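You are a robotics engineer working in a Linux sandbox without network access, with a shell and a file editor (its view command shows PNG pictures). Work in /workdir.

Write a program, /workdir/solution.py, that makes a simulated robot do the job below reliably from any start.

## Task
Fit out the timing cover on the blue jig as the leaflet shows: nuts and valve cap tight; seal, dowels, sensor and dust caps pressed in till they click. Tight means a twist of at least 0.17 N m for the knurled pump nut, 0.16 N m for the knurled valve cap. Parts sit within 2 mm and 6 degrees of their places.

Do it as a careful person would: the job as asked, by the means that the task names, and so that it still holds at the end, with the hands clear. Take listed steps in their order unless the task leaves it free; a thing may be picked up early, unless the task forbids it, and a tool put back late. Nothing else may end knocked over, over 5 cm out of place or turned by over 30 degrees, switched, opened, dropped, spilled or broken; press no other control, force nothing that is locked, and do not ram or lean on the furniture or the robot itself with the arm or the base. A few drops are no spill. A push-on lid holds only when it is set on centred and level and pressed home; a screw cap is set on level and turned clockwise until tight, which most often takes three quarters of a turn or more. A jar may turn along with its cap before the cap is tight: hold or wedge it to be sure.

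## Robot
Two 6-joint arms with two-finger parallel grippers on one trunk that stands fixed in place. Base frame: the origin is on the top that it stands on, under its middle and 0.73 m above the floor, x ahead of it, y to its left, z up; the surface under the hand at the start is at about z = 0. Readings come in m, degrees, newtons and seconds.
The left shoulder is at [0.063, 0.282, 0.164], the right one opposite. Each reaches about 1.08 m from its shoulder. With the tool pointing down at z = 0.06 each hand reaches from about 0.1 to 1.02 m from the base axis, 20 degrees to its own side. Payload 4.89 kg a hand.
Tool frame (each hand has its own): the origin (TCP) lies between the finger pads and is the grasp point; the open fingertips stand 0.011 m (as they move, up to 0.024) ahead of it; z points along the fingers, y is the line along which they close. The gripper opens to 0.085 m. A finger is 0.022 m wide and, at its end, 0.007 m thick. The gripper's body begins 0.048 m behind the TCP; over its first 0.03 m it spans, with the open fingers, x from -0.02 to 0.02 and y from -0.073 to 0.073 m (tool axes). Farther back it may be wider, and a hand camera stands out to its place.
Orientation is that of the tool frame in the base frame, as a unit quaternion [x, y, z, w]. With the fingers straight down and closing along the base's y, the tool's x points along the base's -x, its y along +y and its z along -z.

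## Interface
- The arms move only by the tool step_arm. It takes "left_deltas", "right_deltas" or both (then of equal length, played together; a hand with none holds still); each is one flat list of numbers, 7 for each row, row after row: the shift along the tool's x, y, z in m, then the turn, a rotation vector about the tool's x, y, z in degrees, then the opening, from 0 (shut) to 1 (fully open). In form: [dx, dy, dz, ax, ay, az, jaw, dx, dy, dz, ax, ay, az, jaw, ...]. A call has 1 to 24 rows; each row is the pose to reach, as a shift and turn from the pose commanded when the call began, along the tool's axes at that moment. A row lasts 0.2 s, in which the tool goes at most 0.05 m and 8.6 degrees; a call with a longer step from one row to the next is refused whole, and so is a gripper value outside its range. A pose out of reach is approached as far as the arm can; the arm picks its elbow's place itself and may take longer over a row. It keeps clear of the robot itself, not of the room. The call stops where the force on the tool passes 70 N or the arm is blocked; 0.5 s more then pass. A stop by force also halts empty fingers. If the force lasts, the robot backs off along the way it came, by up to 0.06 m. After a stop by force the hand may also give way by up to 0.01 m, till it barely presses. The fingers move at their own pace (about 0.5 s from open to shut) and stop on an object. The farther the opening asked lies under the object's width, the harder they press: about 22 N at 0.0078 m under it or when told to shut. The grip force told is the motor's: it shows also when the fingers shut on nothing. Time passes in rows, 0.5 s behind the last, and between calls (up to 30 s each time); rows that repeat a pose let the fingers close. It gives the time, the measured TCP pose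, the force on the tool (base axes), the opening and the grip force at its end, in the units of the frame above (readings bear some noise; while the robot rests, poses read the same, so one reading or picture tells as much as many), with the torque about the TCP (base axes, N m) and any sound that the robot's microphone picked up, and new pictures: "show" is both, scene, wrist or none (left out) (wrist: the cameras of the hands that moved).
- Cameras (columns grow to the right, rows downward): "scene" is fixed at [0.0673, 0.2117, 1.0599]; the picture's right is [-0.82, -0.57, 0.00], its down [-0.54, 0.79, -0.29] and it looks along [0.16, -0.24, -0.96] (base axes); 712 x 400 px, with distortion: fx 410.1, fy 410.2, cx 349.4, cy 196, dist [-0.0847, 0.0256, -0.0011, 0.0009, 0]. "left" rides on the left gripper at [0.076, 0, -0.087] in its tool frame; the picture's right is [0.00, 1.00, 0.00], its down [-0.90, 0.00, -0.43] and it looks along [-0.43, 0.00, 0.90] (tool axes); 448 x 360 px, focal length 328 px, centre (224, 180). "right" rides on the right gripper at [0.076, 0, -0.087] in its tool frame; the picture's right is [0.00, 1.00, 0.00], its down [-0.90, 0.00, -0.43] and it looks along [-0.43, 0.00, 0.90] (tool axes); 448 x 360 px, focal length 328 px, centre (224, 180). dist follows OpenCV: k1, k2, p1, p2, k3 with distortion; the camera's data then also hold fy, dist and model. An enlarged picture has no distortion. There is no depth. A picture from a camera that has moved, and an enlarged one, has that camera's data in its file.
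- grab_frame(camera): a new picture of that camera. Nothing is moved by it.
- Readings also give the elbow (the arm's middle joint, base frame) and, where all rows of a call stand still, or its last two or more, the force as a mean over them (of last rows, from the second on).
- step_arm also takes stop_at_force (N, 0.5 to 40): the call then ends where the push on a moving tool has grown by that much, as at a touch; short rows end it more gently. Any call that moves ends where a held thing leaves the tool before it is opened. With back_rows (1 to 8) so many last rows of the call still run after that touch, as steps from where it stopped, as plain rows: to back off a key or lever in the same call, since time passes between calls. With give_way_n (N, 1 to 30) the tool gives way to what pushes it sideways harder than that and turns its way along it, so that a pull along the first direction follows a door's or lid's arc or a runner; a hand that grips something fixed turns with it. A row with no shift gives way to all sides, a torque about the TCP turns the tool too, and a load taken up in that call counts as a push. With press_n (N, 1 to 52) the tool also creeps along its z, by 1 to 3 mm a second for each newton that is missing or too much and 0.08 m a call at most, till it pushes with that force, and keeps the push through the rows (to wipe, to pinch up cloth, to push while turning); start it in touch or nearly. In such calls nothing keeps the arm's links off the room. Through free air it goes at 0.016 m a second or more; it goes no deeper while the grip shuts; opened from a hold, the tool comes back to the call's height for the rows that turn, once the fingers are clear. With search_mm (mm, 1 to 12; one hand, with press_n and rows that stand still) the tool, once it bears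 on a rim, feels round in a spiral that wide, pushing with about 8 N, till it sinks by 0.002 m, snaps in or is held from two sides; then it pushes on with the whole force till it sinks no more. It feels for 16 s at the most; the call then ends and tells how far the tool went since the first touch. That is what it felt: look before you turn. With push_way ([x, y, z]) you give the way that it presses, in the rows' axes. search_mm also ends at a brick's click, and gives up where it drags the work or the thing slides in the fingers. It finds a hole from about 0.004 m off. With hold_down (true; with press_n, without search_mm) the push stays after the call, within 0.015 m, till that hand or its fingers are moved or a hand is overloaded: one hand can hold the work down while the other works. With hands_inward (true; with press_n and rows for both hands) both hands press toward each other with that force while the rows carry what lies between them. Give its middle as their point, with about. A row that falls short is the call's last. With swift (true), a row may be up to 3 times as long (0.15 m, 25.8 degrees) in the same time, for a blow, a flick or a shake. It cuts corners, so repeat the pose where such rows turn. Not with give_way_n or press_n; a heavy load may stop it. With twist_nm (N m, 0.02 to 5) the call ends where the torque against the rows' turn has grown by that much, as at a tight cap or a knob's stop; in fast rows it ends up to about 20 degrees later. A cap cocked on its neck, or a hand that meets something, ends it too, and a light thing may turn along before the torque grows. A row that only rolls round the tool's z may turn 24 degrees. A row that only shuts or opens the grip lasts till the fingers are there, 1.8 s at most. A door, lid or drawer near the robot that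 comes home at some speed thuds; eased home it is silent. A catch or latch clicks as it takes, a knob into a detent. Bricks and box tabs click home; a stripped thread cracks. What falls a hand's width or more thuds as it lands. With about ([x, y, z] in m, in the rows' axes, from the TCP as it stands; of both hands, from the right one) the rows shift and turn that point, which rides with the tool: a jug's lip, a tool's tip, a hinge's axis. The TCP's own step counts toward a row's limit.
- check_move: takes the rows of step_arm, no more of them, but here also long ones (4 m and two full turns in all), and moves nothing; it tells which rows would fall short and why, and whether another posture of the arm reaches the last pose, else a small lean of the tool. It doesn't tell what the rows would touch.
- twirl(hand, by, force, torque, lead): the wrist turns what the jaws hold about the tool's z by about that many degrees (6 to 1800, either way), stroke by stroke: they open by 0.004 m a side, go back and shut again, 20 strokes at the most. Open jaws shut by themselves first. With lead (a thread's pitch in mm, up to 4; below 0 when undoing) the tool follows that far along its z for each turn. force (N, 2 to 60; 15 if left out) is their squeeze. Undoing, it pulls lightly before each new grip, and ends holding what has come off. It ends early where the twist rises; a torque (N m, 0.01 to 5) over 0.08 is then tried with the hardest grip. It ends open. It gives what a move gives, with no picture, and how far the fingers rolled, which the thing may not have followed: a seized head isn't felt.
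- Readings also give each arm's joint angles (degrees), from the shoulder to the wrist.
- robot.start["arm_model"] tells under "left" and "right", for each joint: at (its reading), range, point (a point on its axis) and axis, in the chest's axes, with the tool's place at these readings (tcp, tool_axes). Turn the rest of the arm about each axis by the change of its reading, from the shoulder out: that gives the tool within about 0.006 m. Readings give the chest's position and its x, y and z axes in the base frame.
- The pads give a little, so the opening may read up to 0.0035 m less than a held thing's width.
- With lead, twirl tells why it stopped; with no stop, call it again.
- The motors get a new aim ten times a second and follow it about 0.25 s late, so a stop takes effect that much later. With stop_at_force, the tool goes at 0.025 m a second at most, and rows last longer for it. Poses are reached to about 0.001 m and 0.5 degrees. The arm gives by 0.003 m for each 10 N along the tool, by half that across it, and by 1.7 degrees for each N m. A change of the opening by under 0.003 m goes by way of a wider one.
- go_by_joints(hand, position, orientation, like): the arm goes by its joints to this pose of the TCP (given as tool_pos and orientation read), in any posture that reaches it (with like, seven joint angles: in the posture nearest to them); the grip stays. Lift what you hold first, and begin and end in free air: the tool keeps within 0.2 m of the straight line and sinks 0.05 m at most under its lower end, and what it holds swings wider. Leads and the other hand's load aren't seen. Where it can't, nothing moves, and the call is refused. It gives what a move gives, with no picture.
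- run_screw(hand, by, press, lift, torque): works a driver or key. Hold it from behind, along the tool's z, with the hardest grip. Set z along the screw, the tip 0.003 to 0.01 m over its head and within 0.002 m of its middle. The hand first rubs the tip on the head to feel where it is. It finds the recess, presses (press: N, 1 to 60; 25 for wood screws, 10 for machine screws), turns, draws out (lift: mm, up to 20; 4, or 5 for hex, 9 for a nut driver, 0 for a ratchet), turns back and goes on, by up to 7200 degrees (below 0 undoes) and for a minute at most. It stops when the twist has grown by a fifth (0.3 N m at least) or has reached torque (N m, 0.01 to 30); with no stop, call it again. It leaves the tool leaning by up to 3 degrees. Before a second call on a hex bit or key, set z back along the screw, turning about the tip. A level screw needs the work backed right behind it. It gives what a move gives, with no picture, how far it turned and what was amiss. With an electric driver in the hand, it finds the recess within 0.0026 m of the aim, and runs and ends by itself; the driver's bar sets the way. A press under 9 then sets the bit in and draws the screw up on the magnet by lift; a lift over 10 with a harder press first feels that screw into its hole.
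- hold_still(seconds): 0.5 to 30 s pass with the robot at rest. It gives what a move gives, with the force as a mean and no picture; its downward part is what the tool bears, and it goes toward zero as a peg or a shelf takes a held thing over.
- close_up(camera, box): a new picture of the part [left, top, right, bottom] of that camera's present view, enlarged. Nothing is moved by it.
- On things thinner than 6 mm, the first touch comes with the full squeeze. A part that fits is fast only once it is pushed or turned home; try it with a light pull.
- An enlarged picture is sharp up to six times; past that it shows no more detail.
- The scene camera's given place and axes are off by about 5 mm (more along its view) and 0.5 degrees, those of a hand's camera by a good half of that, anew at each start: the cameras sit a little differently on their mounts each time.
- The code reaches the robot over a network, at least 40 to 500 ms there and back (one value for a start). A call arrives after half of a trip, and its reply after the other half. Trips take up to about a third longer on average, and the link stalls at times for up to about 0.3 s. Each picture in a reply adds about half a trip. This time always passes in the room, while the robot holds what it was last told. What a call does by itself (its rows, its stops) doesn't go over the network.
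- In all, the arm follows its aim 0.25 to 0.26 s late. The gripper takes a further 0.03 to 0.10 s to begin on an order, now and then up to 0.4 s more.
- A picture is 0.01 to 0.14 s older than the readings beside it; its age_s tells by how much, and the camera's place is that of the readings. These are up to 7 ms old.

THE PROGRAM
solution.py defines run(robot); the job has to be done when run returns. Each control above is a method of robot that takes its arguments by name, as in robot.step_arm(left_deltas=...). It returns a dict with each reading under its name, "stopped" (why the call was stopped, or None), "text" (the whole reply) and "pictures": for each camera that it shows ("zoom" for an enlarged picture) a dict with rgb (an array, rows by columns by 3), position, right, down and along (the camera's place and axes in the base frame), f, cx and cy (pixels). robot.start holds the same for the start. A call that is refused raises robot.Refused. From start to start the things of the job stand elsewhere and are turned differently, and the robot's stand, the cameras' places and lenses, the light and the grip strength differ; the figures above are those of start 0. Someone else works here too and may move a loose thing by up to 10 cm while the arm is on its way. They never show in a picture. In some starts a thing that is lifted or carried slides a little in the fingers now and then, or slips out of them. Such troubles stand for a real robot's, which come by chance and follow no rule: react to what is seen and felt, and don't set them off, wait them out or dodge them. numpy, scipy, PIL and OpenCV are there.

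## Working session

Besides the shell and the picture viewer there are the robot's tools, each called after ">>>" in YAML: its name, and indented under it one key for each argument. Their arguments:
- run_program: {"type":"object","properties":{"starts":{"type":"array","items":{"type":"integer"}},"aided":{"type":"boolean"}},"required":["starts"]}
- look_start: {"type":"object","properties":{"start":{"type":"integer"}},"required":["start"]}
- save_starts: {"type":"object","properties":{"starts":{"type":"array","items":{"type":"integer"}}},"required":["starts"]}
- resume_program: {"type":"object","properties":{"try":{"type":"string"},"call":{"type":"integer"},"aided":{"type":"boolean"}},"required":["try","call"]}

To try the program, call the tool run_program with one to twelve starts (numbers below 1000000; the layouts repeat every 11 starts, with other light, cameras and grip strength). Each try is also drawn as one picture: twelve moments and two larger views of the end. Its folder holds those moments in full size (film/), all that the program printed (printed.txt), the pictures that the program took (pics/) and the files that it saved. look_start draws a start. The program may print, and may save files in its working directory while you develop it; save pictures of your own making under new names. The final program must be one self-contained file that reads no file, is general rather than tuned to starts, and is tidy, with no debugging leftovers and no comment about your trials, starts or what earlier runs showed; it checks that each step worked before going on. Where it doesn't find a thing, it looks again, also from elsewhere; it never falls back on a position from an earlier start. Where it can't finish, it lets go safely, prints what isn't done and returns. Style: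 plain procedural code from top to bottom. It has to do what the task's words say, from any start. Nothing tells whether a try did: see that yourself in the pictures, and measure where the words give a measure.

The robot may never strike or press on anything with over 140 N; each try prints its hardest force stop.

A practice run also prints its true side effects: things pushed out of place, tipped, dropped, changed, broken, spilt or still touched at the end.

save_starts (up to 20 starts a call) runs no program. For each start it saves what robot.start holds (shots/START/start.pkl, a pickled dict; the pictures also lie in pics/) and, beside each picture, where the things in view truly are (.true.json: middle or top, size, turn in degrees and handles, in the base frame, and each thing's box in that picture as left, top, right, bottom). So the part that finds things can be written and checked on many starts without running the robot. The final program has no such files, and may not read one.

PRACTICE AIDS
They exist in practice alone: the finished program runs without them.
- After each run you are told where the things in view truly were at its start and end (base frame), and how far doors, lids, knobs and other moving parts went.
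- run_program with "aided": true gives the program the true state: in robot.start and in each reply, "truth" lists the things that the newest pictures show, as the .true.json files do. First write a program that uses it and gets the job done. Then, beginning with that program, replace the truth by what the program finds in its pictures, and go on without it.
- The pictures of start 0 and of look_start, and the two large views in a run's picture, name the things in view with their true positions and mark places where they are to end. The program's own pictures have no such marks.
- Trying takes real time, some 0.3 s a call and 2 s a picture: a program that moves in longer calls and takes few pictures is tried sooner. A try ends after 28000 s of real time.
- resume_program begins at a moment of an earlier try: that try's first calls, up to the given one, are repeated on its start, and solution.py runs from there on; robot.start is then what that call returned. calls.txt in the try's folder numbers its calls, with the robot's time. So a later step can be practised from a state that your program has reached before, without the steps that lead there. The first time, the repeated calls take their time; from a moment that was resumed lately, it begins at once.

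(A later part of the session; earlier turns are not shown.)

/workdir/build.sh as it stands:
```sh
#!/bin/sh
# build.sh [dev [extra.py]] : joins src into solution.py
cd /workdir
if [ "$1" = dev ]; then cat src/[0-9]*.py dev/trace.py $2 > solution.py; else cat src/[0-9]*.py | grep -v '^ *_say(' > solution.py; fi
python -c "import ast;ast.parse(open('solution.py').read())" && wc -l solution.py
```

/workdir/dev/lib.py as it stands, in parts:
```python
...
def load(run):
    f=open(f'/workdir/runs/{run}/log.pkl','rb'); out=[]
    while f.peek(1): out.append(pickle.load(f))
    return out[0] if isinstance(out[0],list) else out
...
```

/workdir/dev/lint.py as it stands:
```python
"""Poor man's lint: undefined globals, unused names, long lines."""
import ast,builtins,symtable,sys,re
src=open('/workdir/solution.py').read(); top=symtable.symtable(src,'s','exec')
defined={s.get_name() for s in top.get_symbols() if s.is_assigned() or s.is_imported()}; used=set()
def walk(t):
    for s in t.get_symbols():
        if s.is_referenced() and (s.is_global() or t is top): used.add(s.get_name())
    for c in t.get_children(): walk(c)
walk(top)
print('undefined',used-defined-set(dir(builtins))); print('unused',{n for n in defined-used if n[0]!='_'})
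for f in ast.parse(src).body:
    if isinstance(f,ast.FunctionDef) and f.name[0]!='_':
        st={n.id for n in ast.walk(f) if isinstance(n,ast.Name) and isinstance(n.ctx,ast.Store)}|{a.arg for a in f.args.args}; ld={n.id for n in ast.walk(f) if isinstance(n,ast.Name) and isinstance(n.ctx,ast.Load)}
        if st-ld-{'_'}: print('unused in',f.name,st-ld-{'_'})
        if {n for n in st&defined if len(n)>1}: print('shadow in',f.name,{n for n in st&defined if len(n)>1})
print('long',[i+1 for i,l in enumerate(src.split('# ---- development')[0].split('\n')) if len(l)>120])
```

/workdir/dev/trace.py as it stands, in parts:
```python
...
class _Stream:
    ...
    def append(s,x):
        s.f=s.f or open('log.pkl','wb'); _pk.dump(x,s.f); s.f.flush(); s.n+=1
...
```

```bash
cd /workdir; pkill -f "r[356].py"; ./build.sh; python dev/lint.py; diff /tmp/solution_023.py solution.py; grep -c "_say\|truth\|pickle\|open(" solution.py; cp solution.py /tmp/solution_026.py
```

```text
2139 solution.py
undefined set()
unused {'run'}
long []
630c630
<     """Short straight ways from a pose into free air: none at all, upward, backward, or back toward the robot."""
---
>     """Short straight ways from a pose into free air: none at all, upward, backward or, close by the robot, sideways."""
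631a632,634
>     cramped = body_gap(job, hand, tool, points) < 3 * BODY_MARGIN
>     if cramped and gap_under(job["airspace"], moved(tool, points)) > -5 * MM:
>         offsets += [0.02 * Z + 0.08 * side for side in (X, Y, -Y)]
0
```

>>> run_program:
  starts: [8000,8001,8002,8003,8004,8005,8006,8007,8008,8009]

```text
start 8000: the program ran to its end; ended at 2076 s after 924 calls; force stops 0; side effects: none; picture: runs/026_start8000/film.png
truly, at the start (base frame, m): pump liner middle [0.382, -0.465, 0.024], turned 77.0 degrees; pump rotor middle [0.466, -0.257, 0.034], turned -5.0 degrees; pump flange middle [0.28, -0.345, 0.024], turned -63.0 degrees; chain guide middle [0.24, 0.067, 0.021], turned 8.0 degrees; valve piston middle [0.149, -0.473, 0.021], turned -127.0 degrees; valve spring middle [0.154, -0.513, 0.014], turned -126.0 degrees; crank seal middle [0.534, 0.178, 0.015], turned 131.0 degrees; knurled valve cap middle [0.555, -0.455, 0.017], turned -105.0 degrees; blued dowel middle [0.137, 0.119, 0.013], turned -22.0 degrees; blued dowel middle [0.35, 0.366, 0.013], turned 100.0 degrees; dust cap middle [0.105, -0.184, 0.011], turned 126.0 degrees; dust cap middle [0.298, 0.304, 0.011], turned -17.0 degrees; knurled pump nut middle [0.412, -0.32, 0.012], turned -180.0 degrees; knurled pump nut middle [0.399, -0.531, 0.013], turned -178.0 degrees; parts board middle [0.352, 0.191, 0.008], turned -89.0 degrees; nylon finger pad middle [0.398, -0.69, 0.026], turned 90.0 degrees
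truly, at the end (base frame, m): chain guide middle [0.349, -0.03, 0.05], turned -90.0 degrees; crank seal middle [0.349, -0.093, 0.046], turned 97.0 degrees; crank sensor middle [0.457, -0.071, 0.063], turned 9.0 degrees; knurled valve cap middle [0.219, -0.123, 0.054], turned -116.0 degrees; blued dowel middle [0.351, 0.019, 0.053], turned 49.0 degrees; dust cap middle [0.247, -0.175, 0.053], turned -85.0 degrees; knurled pump nut middle [0.319, -0.201, 0.061], turned -1.0 degrees; red air coupling middle [0.253, -0.77, 0.022], turned 90.0 degrees; part sensor middle [0.253, -0.725, 0.019], turned 90.0 degrees; gripper body middle [0.228, -0.98, 0.032], turned -90.0 degrees; blue air coupling middle [0.253, -0.68, 0.022], turned 90.0 degrees
The pump nut is tight at 0.36 N m.
The pump nut is tight at 0.46 N m.
The valve cap is tight at 0.42 N m.
The timing cover is fitted out.

start 8001: the program ran to its end; ended at 1925 s after 925 calls; force stops 0; side effects: none; picture: runs/026_start8001/film.png
truly, at the start (base frame, m): pump liner middle [0.347, -0.412, 0.024], turned 9.0 degrees; pump rotor middle [0.496, -0.538, 0.022], turned -141.0 degrees; pump flange middle [0.238, -0.292, 0.021], turned 101.0 degrees; chain guide middle [0.334, 0.153, 0.022], turned 128.0 degrees; valve piston middle [0.528, -0.436, 0.021], turned 180.0 degrees; valve spring middle [0.232, -0.144, 0.031], turned 33.0 degrees; crank seal middle [0.43, 0.322, 0.015], turned -112.0 degrees; knurled valve cap middle [0.338, -0.566, 0.013], turned -19.0 degrees; dust cap middle [0.474, 0.103, 0.01], turned -36.0 degrees; knurled pump nut middle [0.164, -0.491, 0.013], turned 137.0 degrees; knurled pump nut middle [0.166, -0.369, 0.013], turned -126.0 degrees; leaflet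 middle [0.637, -0.11, 0.133], turned -90.0 degrees
truly, at the end (base frame, m): pump flange middle [0.358, -0.23, 0.052], turned -90.0 degrees; valve spring middle [0.219, -0.124, 0.044], turned 36.0 degrees; crank sensor middle [0.457, -0.071, 0.063], turned 92.0 degrees; knurled valve cap middle [0.219, -0.123, 0.054], turned 164.0 degrees; dust cap middle [0.401, -0.169, 0.054], turned -138.0 degrees; dust cap middle [0.247, -0.175, 0.054], turned 166.0 degrees; knurled pump nut middle [0.319, -0.201, 0.061], turned -160.0 degrees; knurled pump nut middle [0.396, -0.238, 0.061], turned -156.0 degrees; gripper body middle [0.228, -0.98, 0.032], turned -90.0 degrees; blue air coupling middle [0.253, -0.68, 0.022], turned 90.0 degrees
The crank seal slipped out of the fingers.
The pump rotor slipped out of the fingers.
The pump nut is tight at 0.38 N m.
The pump nut is tight at 0.41 N m.
The valve cap is tight at 0.55 N m.
The timing cover is fitted out.

start 8002: the program ran to its end; ended at 1721 s after 854 calls; force stops 0; side effects: none; picture: runs/026_start8002/film.png
truly, at the start (base frame, m): pump liner middle [0.47, -0.29, 0.021], turned 96.0 degrees; pump rotor middle [0.331, -0.53, 0.028], turned 180.0 degrees; pump flange middle [0.184, -0.515, 0.02], turned -174.0 degrees; chain guide middle [0.186, 0.009, 0.019], turned -104.0 degrees; valve piston middle [0.371, -0.413, 0.036], turned 83.0 degrees; valve spring middle [0.298, -0.466, 0.029], turned -26.0 degrees; crank seal middle [0.388, 0.33, 0.015], turned 4.0 degrees; crank sensor middle [0.161, -0.071, 0.022], turned 46.0 degrees; knurled valve cap middle [0.487, -0.174, 0.025], turned -174.0 degrees; blued dowel middle [0.556, 0.14, 0.013], turned -163.0 degrees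; blued dowel middle [0.154, 0.078, 0.013], turned -153.0 degrees; dust cap middle [0.298, 0.313, 0.011], turned -111.0 degrees; dust cap middle [0.043, 0.087, 0.011], turned -166.0 degrees; knurled pump nut middle [0.266, -0.548, 0.013], turned -59.0 degrees; knurled pump nut middle [0.497, -0.505, 0.013], turned 43.0 degrees; leaflet middle [0.637, -0.11, 0.133], turned -90.0 degrees
truly, at the end (base frame, m): pump rotor middle [0.349, -0.235, 0.047], turned -90.0 degrees; pump flange middle [0.357, -0.231, 0.052], turned -90.0 degrees; chain guide middle [0.349, -0.029, 0.05], turned -90.0 degrees; crank seal middle [0.349, -0.093, 0.046], turned -54.0 degrees; crank sensor middle [0.457, -0.071, 0.063], turned 18.0 degrees; knurled valve cap middle [0.219, -0.123, 0.054], turned -147.0 degrees; blued dowel middle [0.448, -0.129, 0.053], turned 170.0 degrees; blued dowel middle [0.351, 0.019, 0.053], turned -134.0 degrees; dust cap middle [0.401, -0.169, 0.053], turned -161.0 degrees; dust cap middle [0.247, -0.175, 0.053], turned -150.0 degrees; knurled pump nut middle [0.319, -0.201, 0.061], turned -9.0 degrees; knurled pump nut middle [0.396, -0.238, 0.061], turned 19.0 degrees; red air coupling middle [0.253, -0.77, 0.022], turned 90.0 degrees; gripper body middle [0.228, -0.98, 0.032], turned -90.0 degrees
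The pump nut is tight at 0.48 N m.
The pump nut is tight at 0.35 N m.
The valve cap is tight at 0.45 N m.
The timing cover is fitted out.

start 8003: the program ran to its end; ended at 1526 s after 775 calls; force stops 0; side effects: none; picture: runs/026_start8003/film.png
truly, at the start (base frame, m): pump liner middle [0.198, -0.251, 0.02], turned -142.0 degrees; pump rotor middle [0.315, -0.31, 0.037], turned 126.0 degrees; pump flange middle [0.435, -0.244, 0.024], turned -4.0 degrees; chain guide middle [0.272, 0.441, 0.007], turned -38.0 degrees; valve piston middle [0.331, -0.22, 0.021], turned -143.0 degrees; crank seal middle [0.25, 0.161, 0.027], turned -163.0 degrees; knurled valve cap middle [0.229, -0.144, 0.025], turned 91.0 degrees; blued dowel middle [0.529, 0.272, 0.013], turned 7.0 degrees; blued dowel middle [0.519, 0.236, 0.013], turned -87.0 degrees; dust cap middle [0.521, 0.337, 0.011], turned -149.0 degrees; knurled pump nut middle [0.313, -0.419, 0.013], turned -37.0 degrees; knurled pump nut middle [0.386, -0.442, 0.013], turned -63.0 degrees; leaflet middle [0.637, -0.01, 0.133], turned -90.0 degrees; parts board middle [0.338, -0.32, 0.008], turned -90.0 degrees; parts board middle [0.338, 0.3, 0.008], turned -90.0 degrees
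truly, at the end (base frame, m): pump rotor middle [0.348, -0.135, 0.047], turned 150.0 degrees; pump flange middle [0.357, -0.129, 0.052], turned -91.0 degrees; chain guide middle [0.349, 0.071, 0.05], turned -90.0 degrees; crank seal middle [0.349, 0.007, 0.046], turned -174.0 degrees; crank sensor middle [0.457, 0.029, 0.063], turned 89.0 degrees; knurled valve cap middle [0.219, -0.023, 0.054], turned 140.0 degrees; blued dowel middle [0.448, -0.029, 0.053], turned -122.0 degrees; dust cap middle [0.401, -0.069, 0.053], turned 79.0 degrees; dust cap middle [0.247, -0.075, 0.053], turned 153.0 degrees; knurled pump nut middle [0.319, -0.101, 0.061], turned 68.0 degrees; knurled pump nut middle [0.396, -0.138, 0.061], turned -28.0 degrees; gripper body middle [0.228, -0.88, 0.032], turned -90.0 degrees
The pump nut is tight at 0.38 N m.
The pump nut is tight at 0.38 N m.
The valve cap is tight at 0.57 N m.
The timing cover is fitted out.

start 8004: the program ran to its end; ended at 1773 s after 768 calls; force stops 0; side effects: none; picture: runs/026_start8004/film.png
truly, at the start (base frame, m): pump liner middle [0.494, -0.131, 0.021], turned -179.0 degrees; pump rotor middle [0.462, -0.22, 0.034], turned -123.0 degrees; pump flange middle [0.313, -0.332, 0.024], turned 89.0 degrees; chain guide middle [0.476, 0.121, 0.021], turned 162.0 degrees; valve piston middle [0.36, -0.052, 0.033], turned 41.0 degrees; valve spring middle [0.496, -0.403, 0.014], turned 57.0 degrees; crank seal middle [0.281, 0.384, 0.015], turned 102.0 degrees; knurled valve cap middle [0.177, -0.264, 0.018], turned -15.0 degrees; blued dowel middle [0.36, 0.345, 0.013], turned 10.0 degrees; blued dowel middle [0.486, 0.334, 0.013], turned -164.0 degrees; knurled pump nut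 middle [0.226, -0.479, 0.013], turned -92.0 degrees; knurled pump nut middle [0.41, -0.398, 0.028], turned -62.0 degrees; leaflet middle [0.637, -0.06, 0.133], turned -90.0 degrees; parts board middle [0.368, 0.221, 0.008], turned -87.0 degrees
truly, at the end (base frame, m): crank seal middle [0.349, -0.043, 0.046], turned 22.0 degrees; blued dowel middle [0.351, 0.069, 0.053], turned -40.0 degrees; dust cap middle [0.247, -0.125, 0.053], turned -60.0 degrees; gripper body middle [0.228, -0.93, 0.032], turned -90.0 degrees
The pump nut is tight at 0.43 N m.
The pump nut is tight at 0.37 N m.
The valve cap is tight at 0.62 N m.
The timing cover is fitted out.

start 8005: the program ran to its end; ended at 1672 s after 734 calls; force stops 0; side effects: none; picture: runs/026_start8005/film.png
truly, at the start (base frame, m): pump liner middle [0.409, -0.44, 0.009], turned 43.0 degrees; pump rotor middle [0.448, -0.188, 0.034], turned -113.0 degrees; pump flange middle [0.288, -0.269, 0.024], turned -35.0 degrees; chain guide middle [0.157, 0.308, 0.015], turned -97.0 degrees; valve piston middle [0.496, -0.115, 0.033], turned -38.0 degrees; valve spring middle [0.515, -0.356, 0.014], turned -91.0 degrees; crank seal middle [0.412, 0.259, 0.03], turned 165.0 degrees; crank sensor middle [0.196, 0.472, 0.022], turned -34.0 degrees; knurled valve cap middle [0.161, -0.264, 0.013], turned -152.0 degrees; blued dowel middle [0.506, 0.271, 0.013], turned 51.0 degrees; blued dowel middle [0.28, 0.209, 0.013], turned -27.0 degrees; dust cap middle [0.249, 0.426, 0.011], turned -150.0 degrees; dust cap middle [0.151, 0.102, 0.011], turned 119.0 degrees; knurled pump nut middle [0.311, -0.434, 0.013], turned 46.0 degrees; knurled pump nut middle [0.213, -0.168, 0.025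], turned -3.0 degrees; leaflet middle [0.637, -0.01, 0.133], turned -90.0 degrees
truly, at the end (base frame, m): pump rotor middle [0.349, -0.135, 0.047], turned -90.0 degrees; pump flange middle [0.357, -0.13, 0.052], turned -90.0 degrees; chain guide middle [0.349, 0.071, 0.05], turned -90.0 degrees; crank seal middle [0.349, 0.007, 0.046], turned 134.0 degrees; crank sensor middle [0.457, 0.029, 0.063], turned -148.0 degrees; knurled valve cap middle [0.219, -0.023, 0.054], turned -140.0 degrees; blued dowel middle [0.448, -0.029, 0.053], turned 17.0 degrees; blued dowel middle [0.351, 0.119, 0.053], turned -31.0 degrees; dust cap middle [0.401, -0.069, 0.053], turned 98.0 degrees; dust cap middle [0.247, -0.075, 0.053], turned 116.0 degrees; knurled pump nut middle [0.396, -0.138, 0.061], turned 153.0 degrees; knurled pump nut middle [0.319, -0.101, 0.061], turned -13.0 degrees; gripper body middle [0.228, -0.88, 0.032], turned -90.0 degrees
The pump nut is tight at 0.36 N m.
The pump nut is tight at 0.39 N m.
The valve cap is tight at 0.41 N m.
The timing cover is fitted out.

start 8006: the program ran to its end; ended at 1614 s after 763 calls; force stops 0; side effects: none; picture: runs/026_start8006/film.png
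truly, at the start (base frame, m): pump liner middle [0.457, -0.047, 0.021], turned 23.0 degrees; pump rotor middle [0.236, -0.264, 0.022], turned -46.0 degrees; pump flange middle [0.413, -0.183, 0.024], turned 78.0 degrees; chain guide middle [0.464, 0.274, 0.02], turned 137.0 degrees; valve piston middle [0.227, 0.052, 0.038], turned 125.0 degrees; valve spring middle [0.288, -0.197, 0.029], turned 151.0 degrees; crank seal middle [0.443, 0.45, 0.03], turned 25.0 degrees; crank sensor middle [0.158, 0.261, 0.022], turned 45.0 degrees; knurled valve cap middle [0.141, -0.131, 0.013], turned 171.0 degrees; dust cap middle [0.093, 0.143, 0.011], turned -45.0 degrees; dust cap middle [0.134, -0.041, 0.011], turned 150.0 degrees; knurled pump nut middle [0.209, -0.007, 0.025], turned 102.0 degrees; knurled pump nut middle [0.438, -0.358, 0.013], turned 29.0 degrees; leaflet middle [0.637, 0.09, 0.133], turned -90.0 degrees; parts board middle [0.35, 0.394, 0.008], turned -92.0 degrees
truly, at the end (base frame, m): pump rotor middle [0.349, -0.035, 0.047], turned -10.0 degrees; pump flange middle [0.358, -0.03, 0.052], turned -90.0 degrees; chain guide middle [0.349, 0.171, 0.05], turned -90.0 degrees; crank seal middle [0.349, 0.107, 0.046], turned -27.0 degrees; crank sensor middle [0.457, 0.129, 0.063], turned 21.0 degrees; knurled valve cap middle [0.219, 0.077, 0.054], turned 176.0 degrees; blued dowel middle [0.351, 0.219, 0.053], turned -108.0 degrees; blued dowel middle [0.448, 0.071, 0.053], turned 170.0 degrees; dust cap middle [0.247, 0.025, 0.053], turned -40.0 degrees; dust cap middle [0.401, 0.031, 0.054], turned 129.0 degrees; knurled pump nut middle [0.319, -0.001, 0.061], turned 77.0 degrees; knurled pump nut middle [0.396, -0.038, 0.061], turned 36.0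 degrees; gripper body middle [0.228, -0.78, 0.032], turned -90.0 degrees
The pump nut is tight at 0.32 N m.
The pump nut is tight at 0.38 N m.
The valve cap is tight at 0.47 N m.
The timing cover is fitted out.

start 8007: the program ran to its end; ended at 1710 s after 862 calls; force stops 0; side effects: none; picture: runs/026_start8007/film.png
truly, at the start (base frame, m): pump liner middle [0.516, -0.48, 0.009], turned -170.0 degrees; pump rotor middle [0.501, -0.381, 0.022], turned -91.0 degrees; pump flange middle [0.327, -0.36, 0.024], turned -15.0 degrees; chain guide middle [0.154, 0.101, 0.007], turned -80.0 degrees; valve piston middle [0.492, -0.157, 0.033], turned 124.0 degrees; valve spring middle [0.262, -0.531, 0.014], turned -95.0 degrees; crank seal middle [0.284, 0.309, 0.024], turned 154.0 degrees; crank sensor middle [0.059, 0.157, 0.022], turned 69.0 degrees; knurled valve cap middle [0.172, -0.177, 0.02], turned 19.0 degrees; blued dowel middle [0.517, 0.258, 0.013], turned 104.0 degrees; blued dowel middle [0.482, 0.333, 0.013], turned -131.0 degrees; dust cap middle [0.353, 0.103, 0.011], turned 172.0 degrees; dust cap middle [0.542, 0.143, 0.011], turned -117.0 degrees; knurled pump nut middle [0.248, -0.455, 0.028], turned 64.0 degrees; knurled pump nut middle [0.154, -0.279, 0.013], turned -180.0 degrees; leaflet middle [0.637, -0.11, 0.133], turned -90.0 degrees
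truly, at the end (base frame, m): pump rotor middle [0.35, -0.235, 0.047], turned -50.0 degrees; pump flange middle [0.358, -0.23, 0.052], turned -90.0 degrees; chain guide middle [0.349, -0.029, 0.05], turned -90.0 degrees; crank seal middle [0.349, -0.093, 0.046], turned 85.0 degrees; crank sensor middle [0.457, -0.071, 0.063], turned 87.0 degrees; knurled valve cap middle [0.219, -0.123, 0.054], turned 29.0 degrees; blued dowel middle [0.448, -0.129, 0.053], turned 177.0 degrees; dust cap middle [0.247, -0.175, 0.053], turned 145.0 degrees; dust cap middle [0.401, -0.169, 0.053], turned -151.0 degrees; knurled pump nut middle [0.319, -0.201, 0.061], turned -151.0 degrees; knurled pump nut middle [0.396, -0.238, 0.061], turned 158.0 degrees; gripper body middle [0.228, -0.98, 0.032], turned -90.0 degrees
The pump nut is tight at 0.37 N m.
The pump nut is tight at 0.46 N m.
The valve cap is tight at 0.48 N m.
The timing cover is fitted out.

start 8008: the program ran to its end; ended at 1491 s after 736 calls; force stops 0; side effects: none; picture: runs/026_start8008/film.png
truly, at the start (base frame, m): pump liner middle [0.235, -0.294, 0.021], turned 52.0 degrees; pump rotor middle [0.179, -0.532, 0.022], turned 105.0 degrees; pump flange middle [0.144, -0.171, 0.016], turned 105.0 degrees; chain guide middle [0.434, 0.159, 0.022], turned -77.0 degrees; crank seal middle [0.401, 0.274, 0.03], turned 96.0 degrees; crank sensor middle [0.206, 0.338, 0.022], turned -134.0 degrees; knurled valve cap middle [0.313, -0.398, 0.028], turned -18.0 degrees; dust cap middle [0.082, 0.113, 0.011], turned -138.0 degrees; dust cap middle [0.143, 0.126, 0.011], turned 112.0 degrees; knurled pump nut middle [0.495, -0.401, 0.013], turned 103.0 degrees; knurled pump nut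 middle [0.452, -0.256, 0.025], turned 64.0 degrees; nylon finger pad middle [0.398, -0.76, 0.026], turned 90.0 degrees; nylon finger pad middle [0.398, -0.69, 0.026], turned 90.0 degrees; leaflet middle [0.587, -0.98, 0.133], turned -90.0 degrees; parts board middle [0.338, -0.725, 0.008], turned -90.0 degrees; parts board middle [0.338, 0.2, 0.008], turned -90.0 degrees
truly, at the end (base frame, m): pump flange middle [0.357, -0.23, 0.052], turned -90.0 degrees; chain guide middle [0.349, -0.03, 0.05], turned -90.0 degrees; crank seal middle [0.349, -0.093, 0.046], turned 50.0 degrees; crank sensor middle [0.457, -0.071, 0.063], turned 121.0 degrees; knurled valve cap middle [0.219, -0.123, 0.054], turned 111.0 degrees; dust cap middle [0.401, -0.169, 0.053], turned -128.0 degrees; dust cap middle [0.247, -0.175, 0.053], turned 103.0 degrees; knurled pump nut middle [0.319, -0.201, 0.061], turned 75.0 degrees; knurled pump nut middle [0.396, -0.238, 0.061], turned 34.0 degrees; gripper body middle [0.228, -0.98, 0.032], turned -90.0 degrees
The pump nut is tight at 0.37 N m.
The pump nut is tight at 0.38 N m.
The valve cap is tight at 0.42 N m.
The timing cover is fitted out.

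start 8009: the program ran to its end; ended at 1570 s after 737 calls; force stops 0; side effects: none; picture: runs/026_start8009/film.png
truly, at the start (base frame, m): pump liner middle [0.466, 0.287, 0.018], turned 171.0 degrees; pump rotor middle [0.335, 0.118, 0.037], turned -24.0 degrees; pump flange middle [0.357, 0.246, 0.024], turned -23.0 degrees; chain guide middle [0.195, 0.613, 0.019], turned -31.0 degrees; valve piston middle [0.176, 0.164, 0.021], turned 120.0 degrees; valve spring middle [0.229, 0.087, 0.014], turned 142.0 degrees; crank seal middle [0.441, 0.877, 0.03], turned 154.0 degrees; knurled valve cap middle [0.516, 0.136, 0.013], turned -157.0 degrees; blued dowel middle [0.066, 0.675, 0.013], turned 27.0 degrees; blued dowel middle [0.081, 0.619, 0.013], turned -45.0 degrees; dust cap middle [0.564, 0.816, 0.011], turned 82.0 degrees; dust cap middle [0.109, 0.83, 0.011], turned 175.0 degrees; knurled pump nut middle [0.146, 0.243, 0.013], turned 14.0 degrees; knurled pump nut middle [0.408, 0.052, 0.013], turned 102.0 degrees; parts board middle [0.338, 0.18, 0.008], turned -90.0 degrees; nylon finger pad middle [0.398, -0.09, 0.026], turned 90.0 degrees
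truly, at the end (base frame, m): pump rotor middle [0.349, 0.365, 0.047], turned 30.0 degrees; pump flange middle [0.357, 0.371, 0.052], turned -90.0 degrees; chain guide middle [0.349, 0.57, 0.05], turned -90.0 degrees; crank seal middle [0.349, 0.507, 0.046], turned 139.0 degrees; crank sensor middle [0.457, 0.529, 0.063], turned -28.0 degrees; knurled valve cap middle [0.219, 0.477, 0.054], turned 9.0 degrees; blued dowel middle [0.448, 0.471, 0.053], turned -65.0 degrees; blued dowel middle [0.351, 0.619, 0.053], turned -61.0 degrees; dust cap middle [0.247, 0.425, 0.053], turned 139.0 degrees; dust cap middle [0.401, 0.431, 0.053], turned 96.0 degrees; knurled pump nut middle [0.396, 0.362, 0.061], turned -169.0 degrees; knurled pump nut middle [0.319, 0.399, 0.061], turned 139.0 degrees
The pump nut is tight at 0.36 N m.
The pump nut is tight at 0.36 N m.
The valve cap is tight at 0.46 N m.
The timing cover is fitted out.
```

```bash
cd /workdir; cmp solution.py /tmp/solution_026.py && cmp solution.py runs/026_start8000/solution.py && echo same; python - <<'EOF'
import glob,cv2,numpy as np,json
JY={0:-.11,1:.49,2:-.11,3:-.11,4:-.11,5:-.11,6:-.01,7:-.06,8:-.01,9:.09,10:-.11}
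for k,pat in enumerate(('026_start8*','025_start700*')):
  tiles=[]
  for d in sorted(glob.glob('/workdir/runs/'+pat)):
    n=int(d[-4:]); c=np.array([.349,JY[n%11]+.017,0])
    fs=sorted(glob.glob(d+'/pics/*.png'),key=lambda f:int(f.split('/')[-1].split('_')[0]))
    last=[]
    for f in fs[::-1]:
        if 'zoom' in f: break
        last.append(f)
    ys,xs=np.meshgrid(np.linspace(.15,-.21,400),np.linspace(.14,-.165,338))
    P=np.stack([xs+c[0],ys+c[1],0*xs+.055],-1)
    ims=[]
    for f in last:
        j=json.load(open(f[:-4]+'.json'))
        q=P-j['position']; z=q@j['along']; u=j['f']*(q@j['right'])/z+j['cx']; v=j['f']*(q@j['down'])/z+j['cy']
        ok=(u>0)&(u<447)&(v>0)&(v<359)&~((v>170)&(abs(u-224)>105))
        ims.append((ok.mean(),ok,cv2.remap(cv2.imread(f),np.float32(u),np.float32(v),cv2.INTER_CUBIC)))
    out=np.zeros((338,400,3),np.uint8)
    for _,ok,im in sorted(ims,key=lambda x:x[0]): out[ok]=im[ok]
    out=cv2.convertScaleAbs(out,alpha=1.4); cv2.putText(out,str(n),(5,22),0,.8,(0,255,255),2); tiles.append(out)
  tiles+=[0*tiles[0]]*(12-len(tiles))
  cv2.imwrite(f'pics/final{k}.png',np.vstack([np.hstack(tiles[4*r:4*r+4]) for r in range(3)]))
EOF
```

```text
same
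```

View /workdir/pics/final0.png

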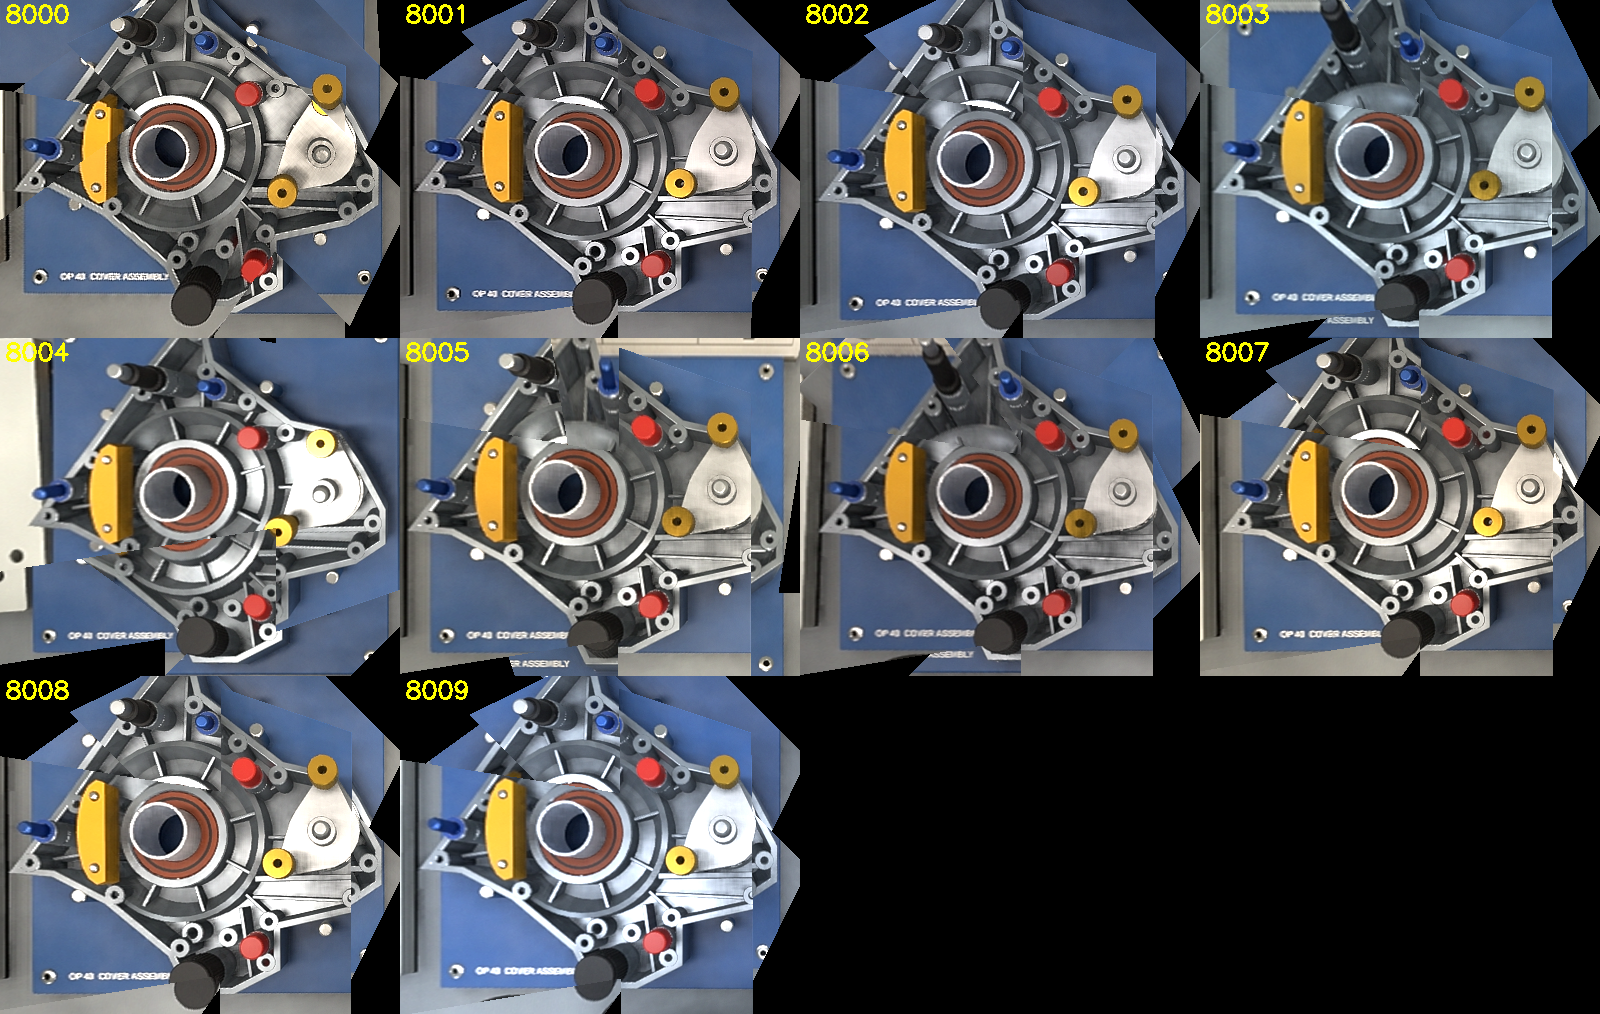

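View /workdir/pics/final1.png

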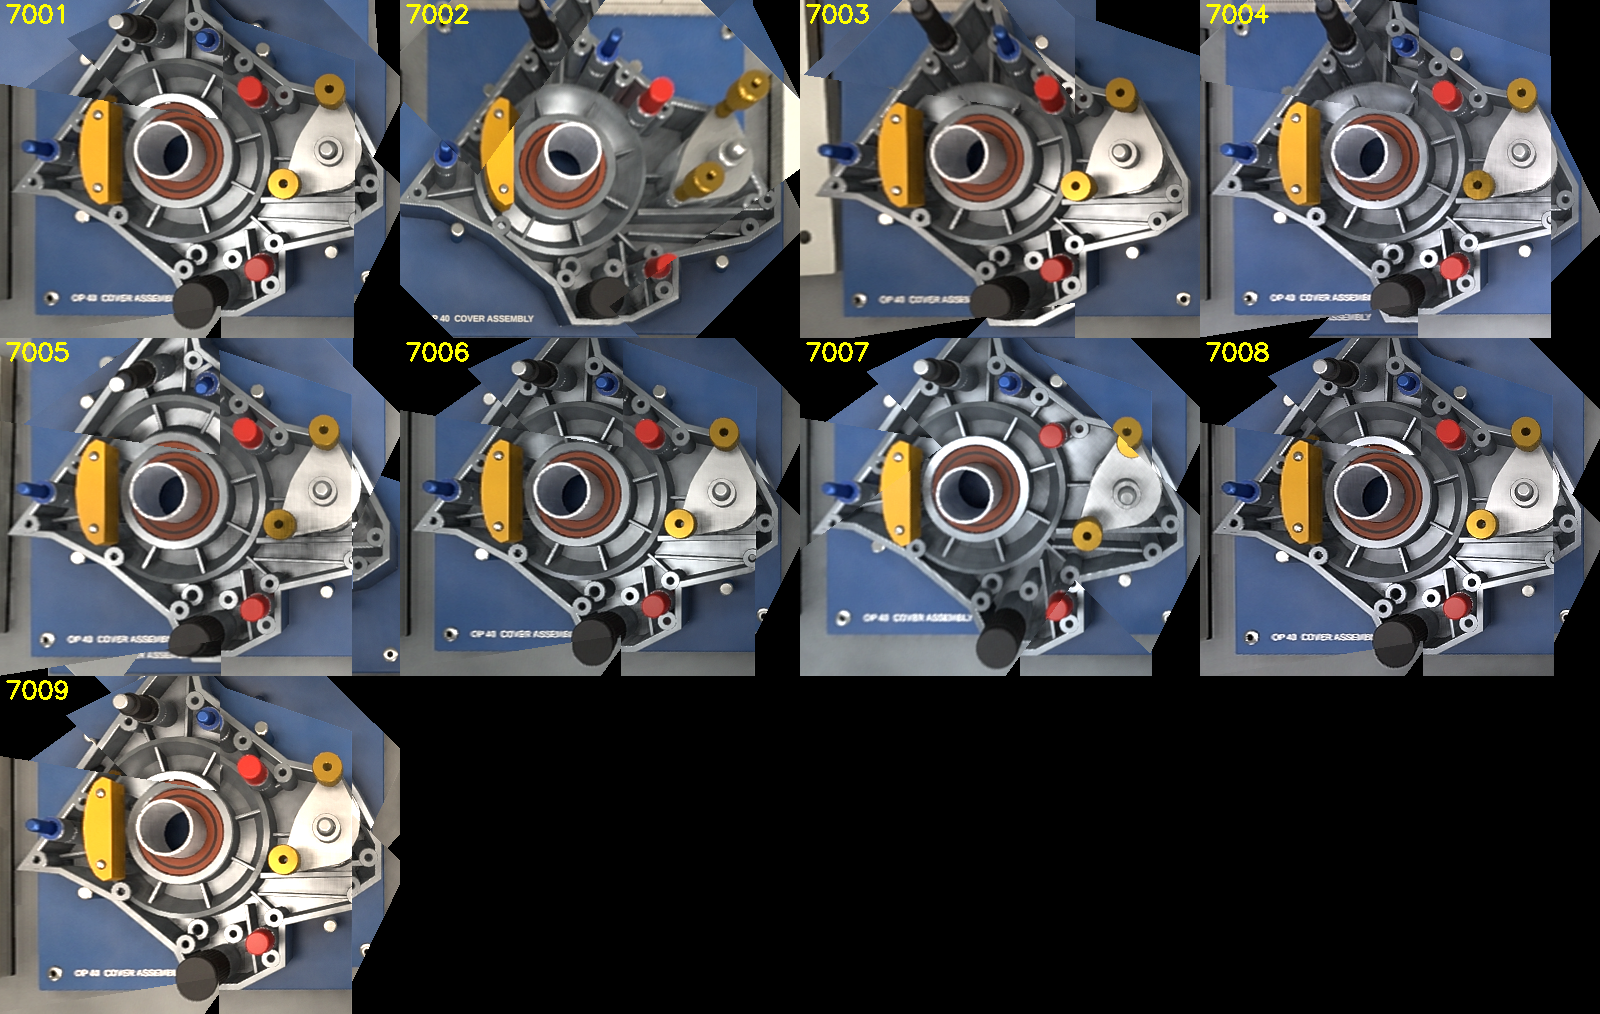

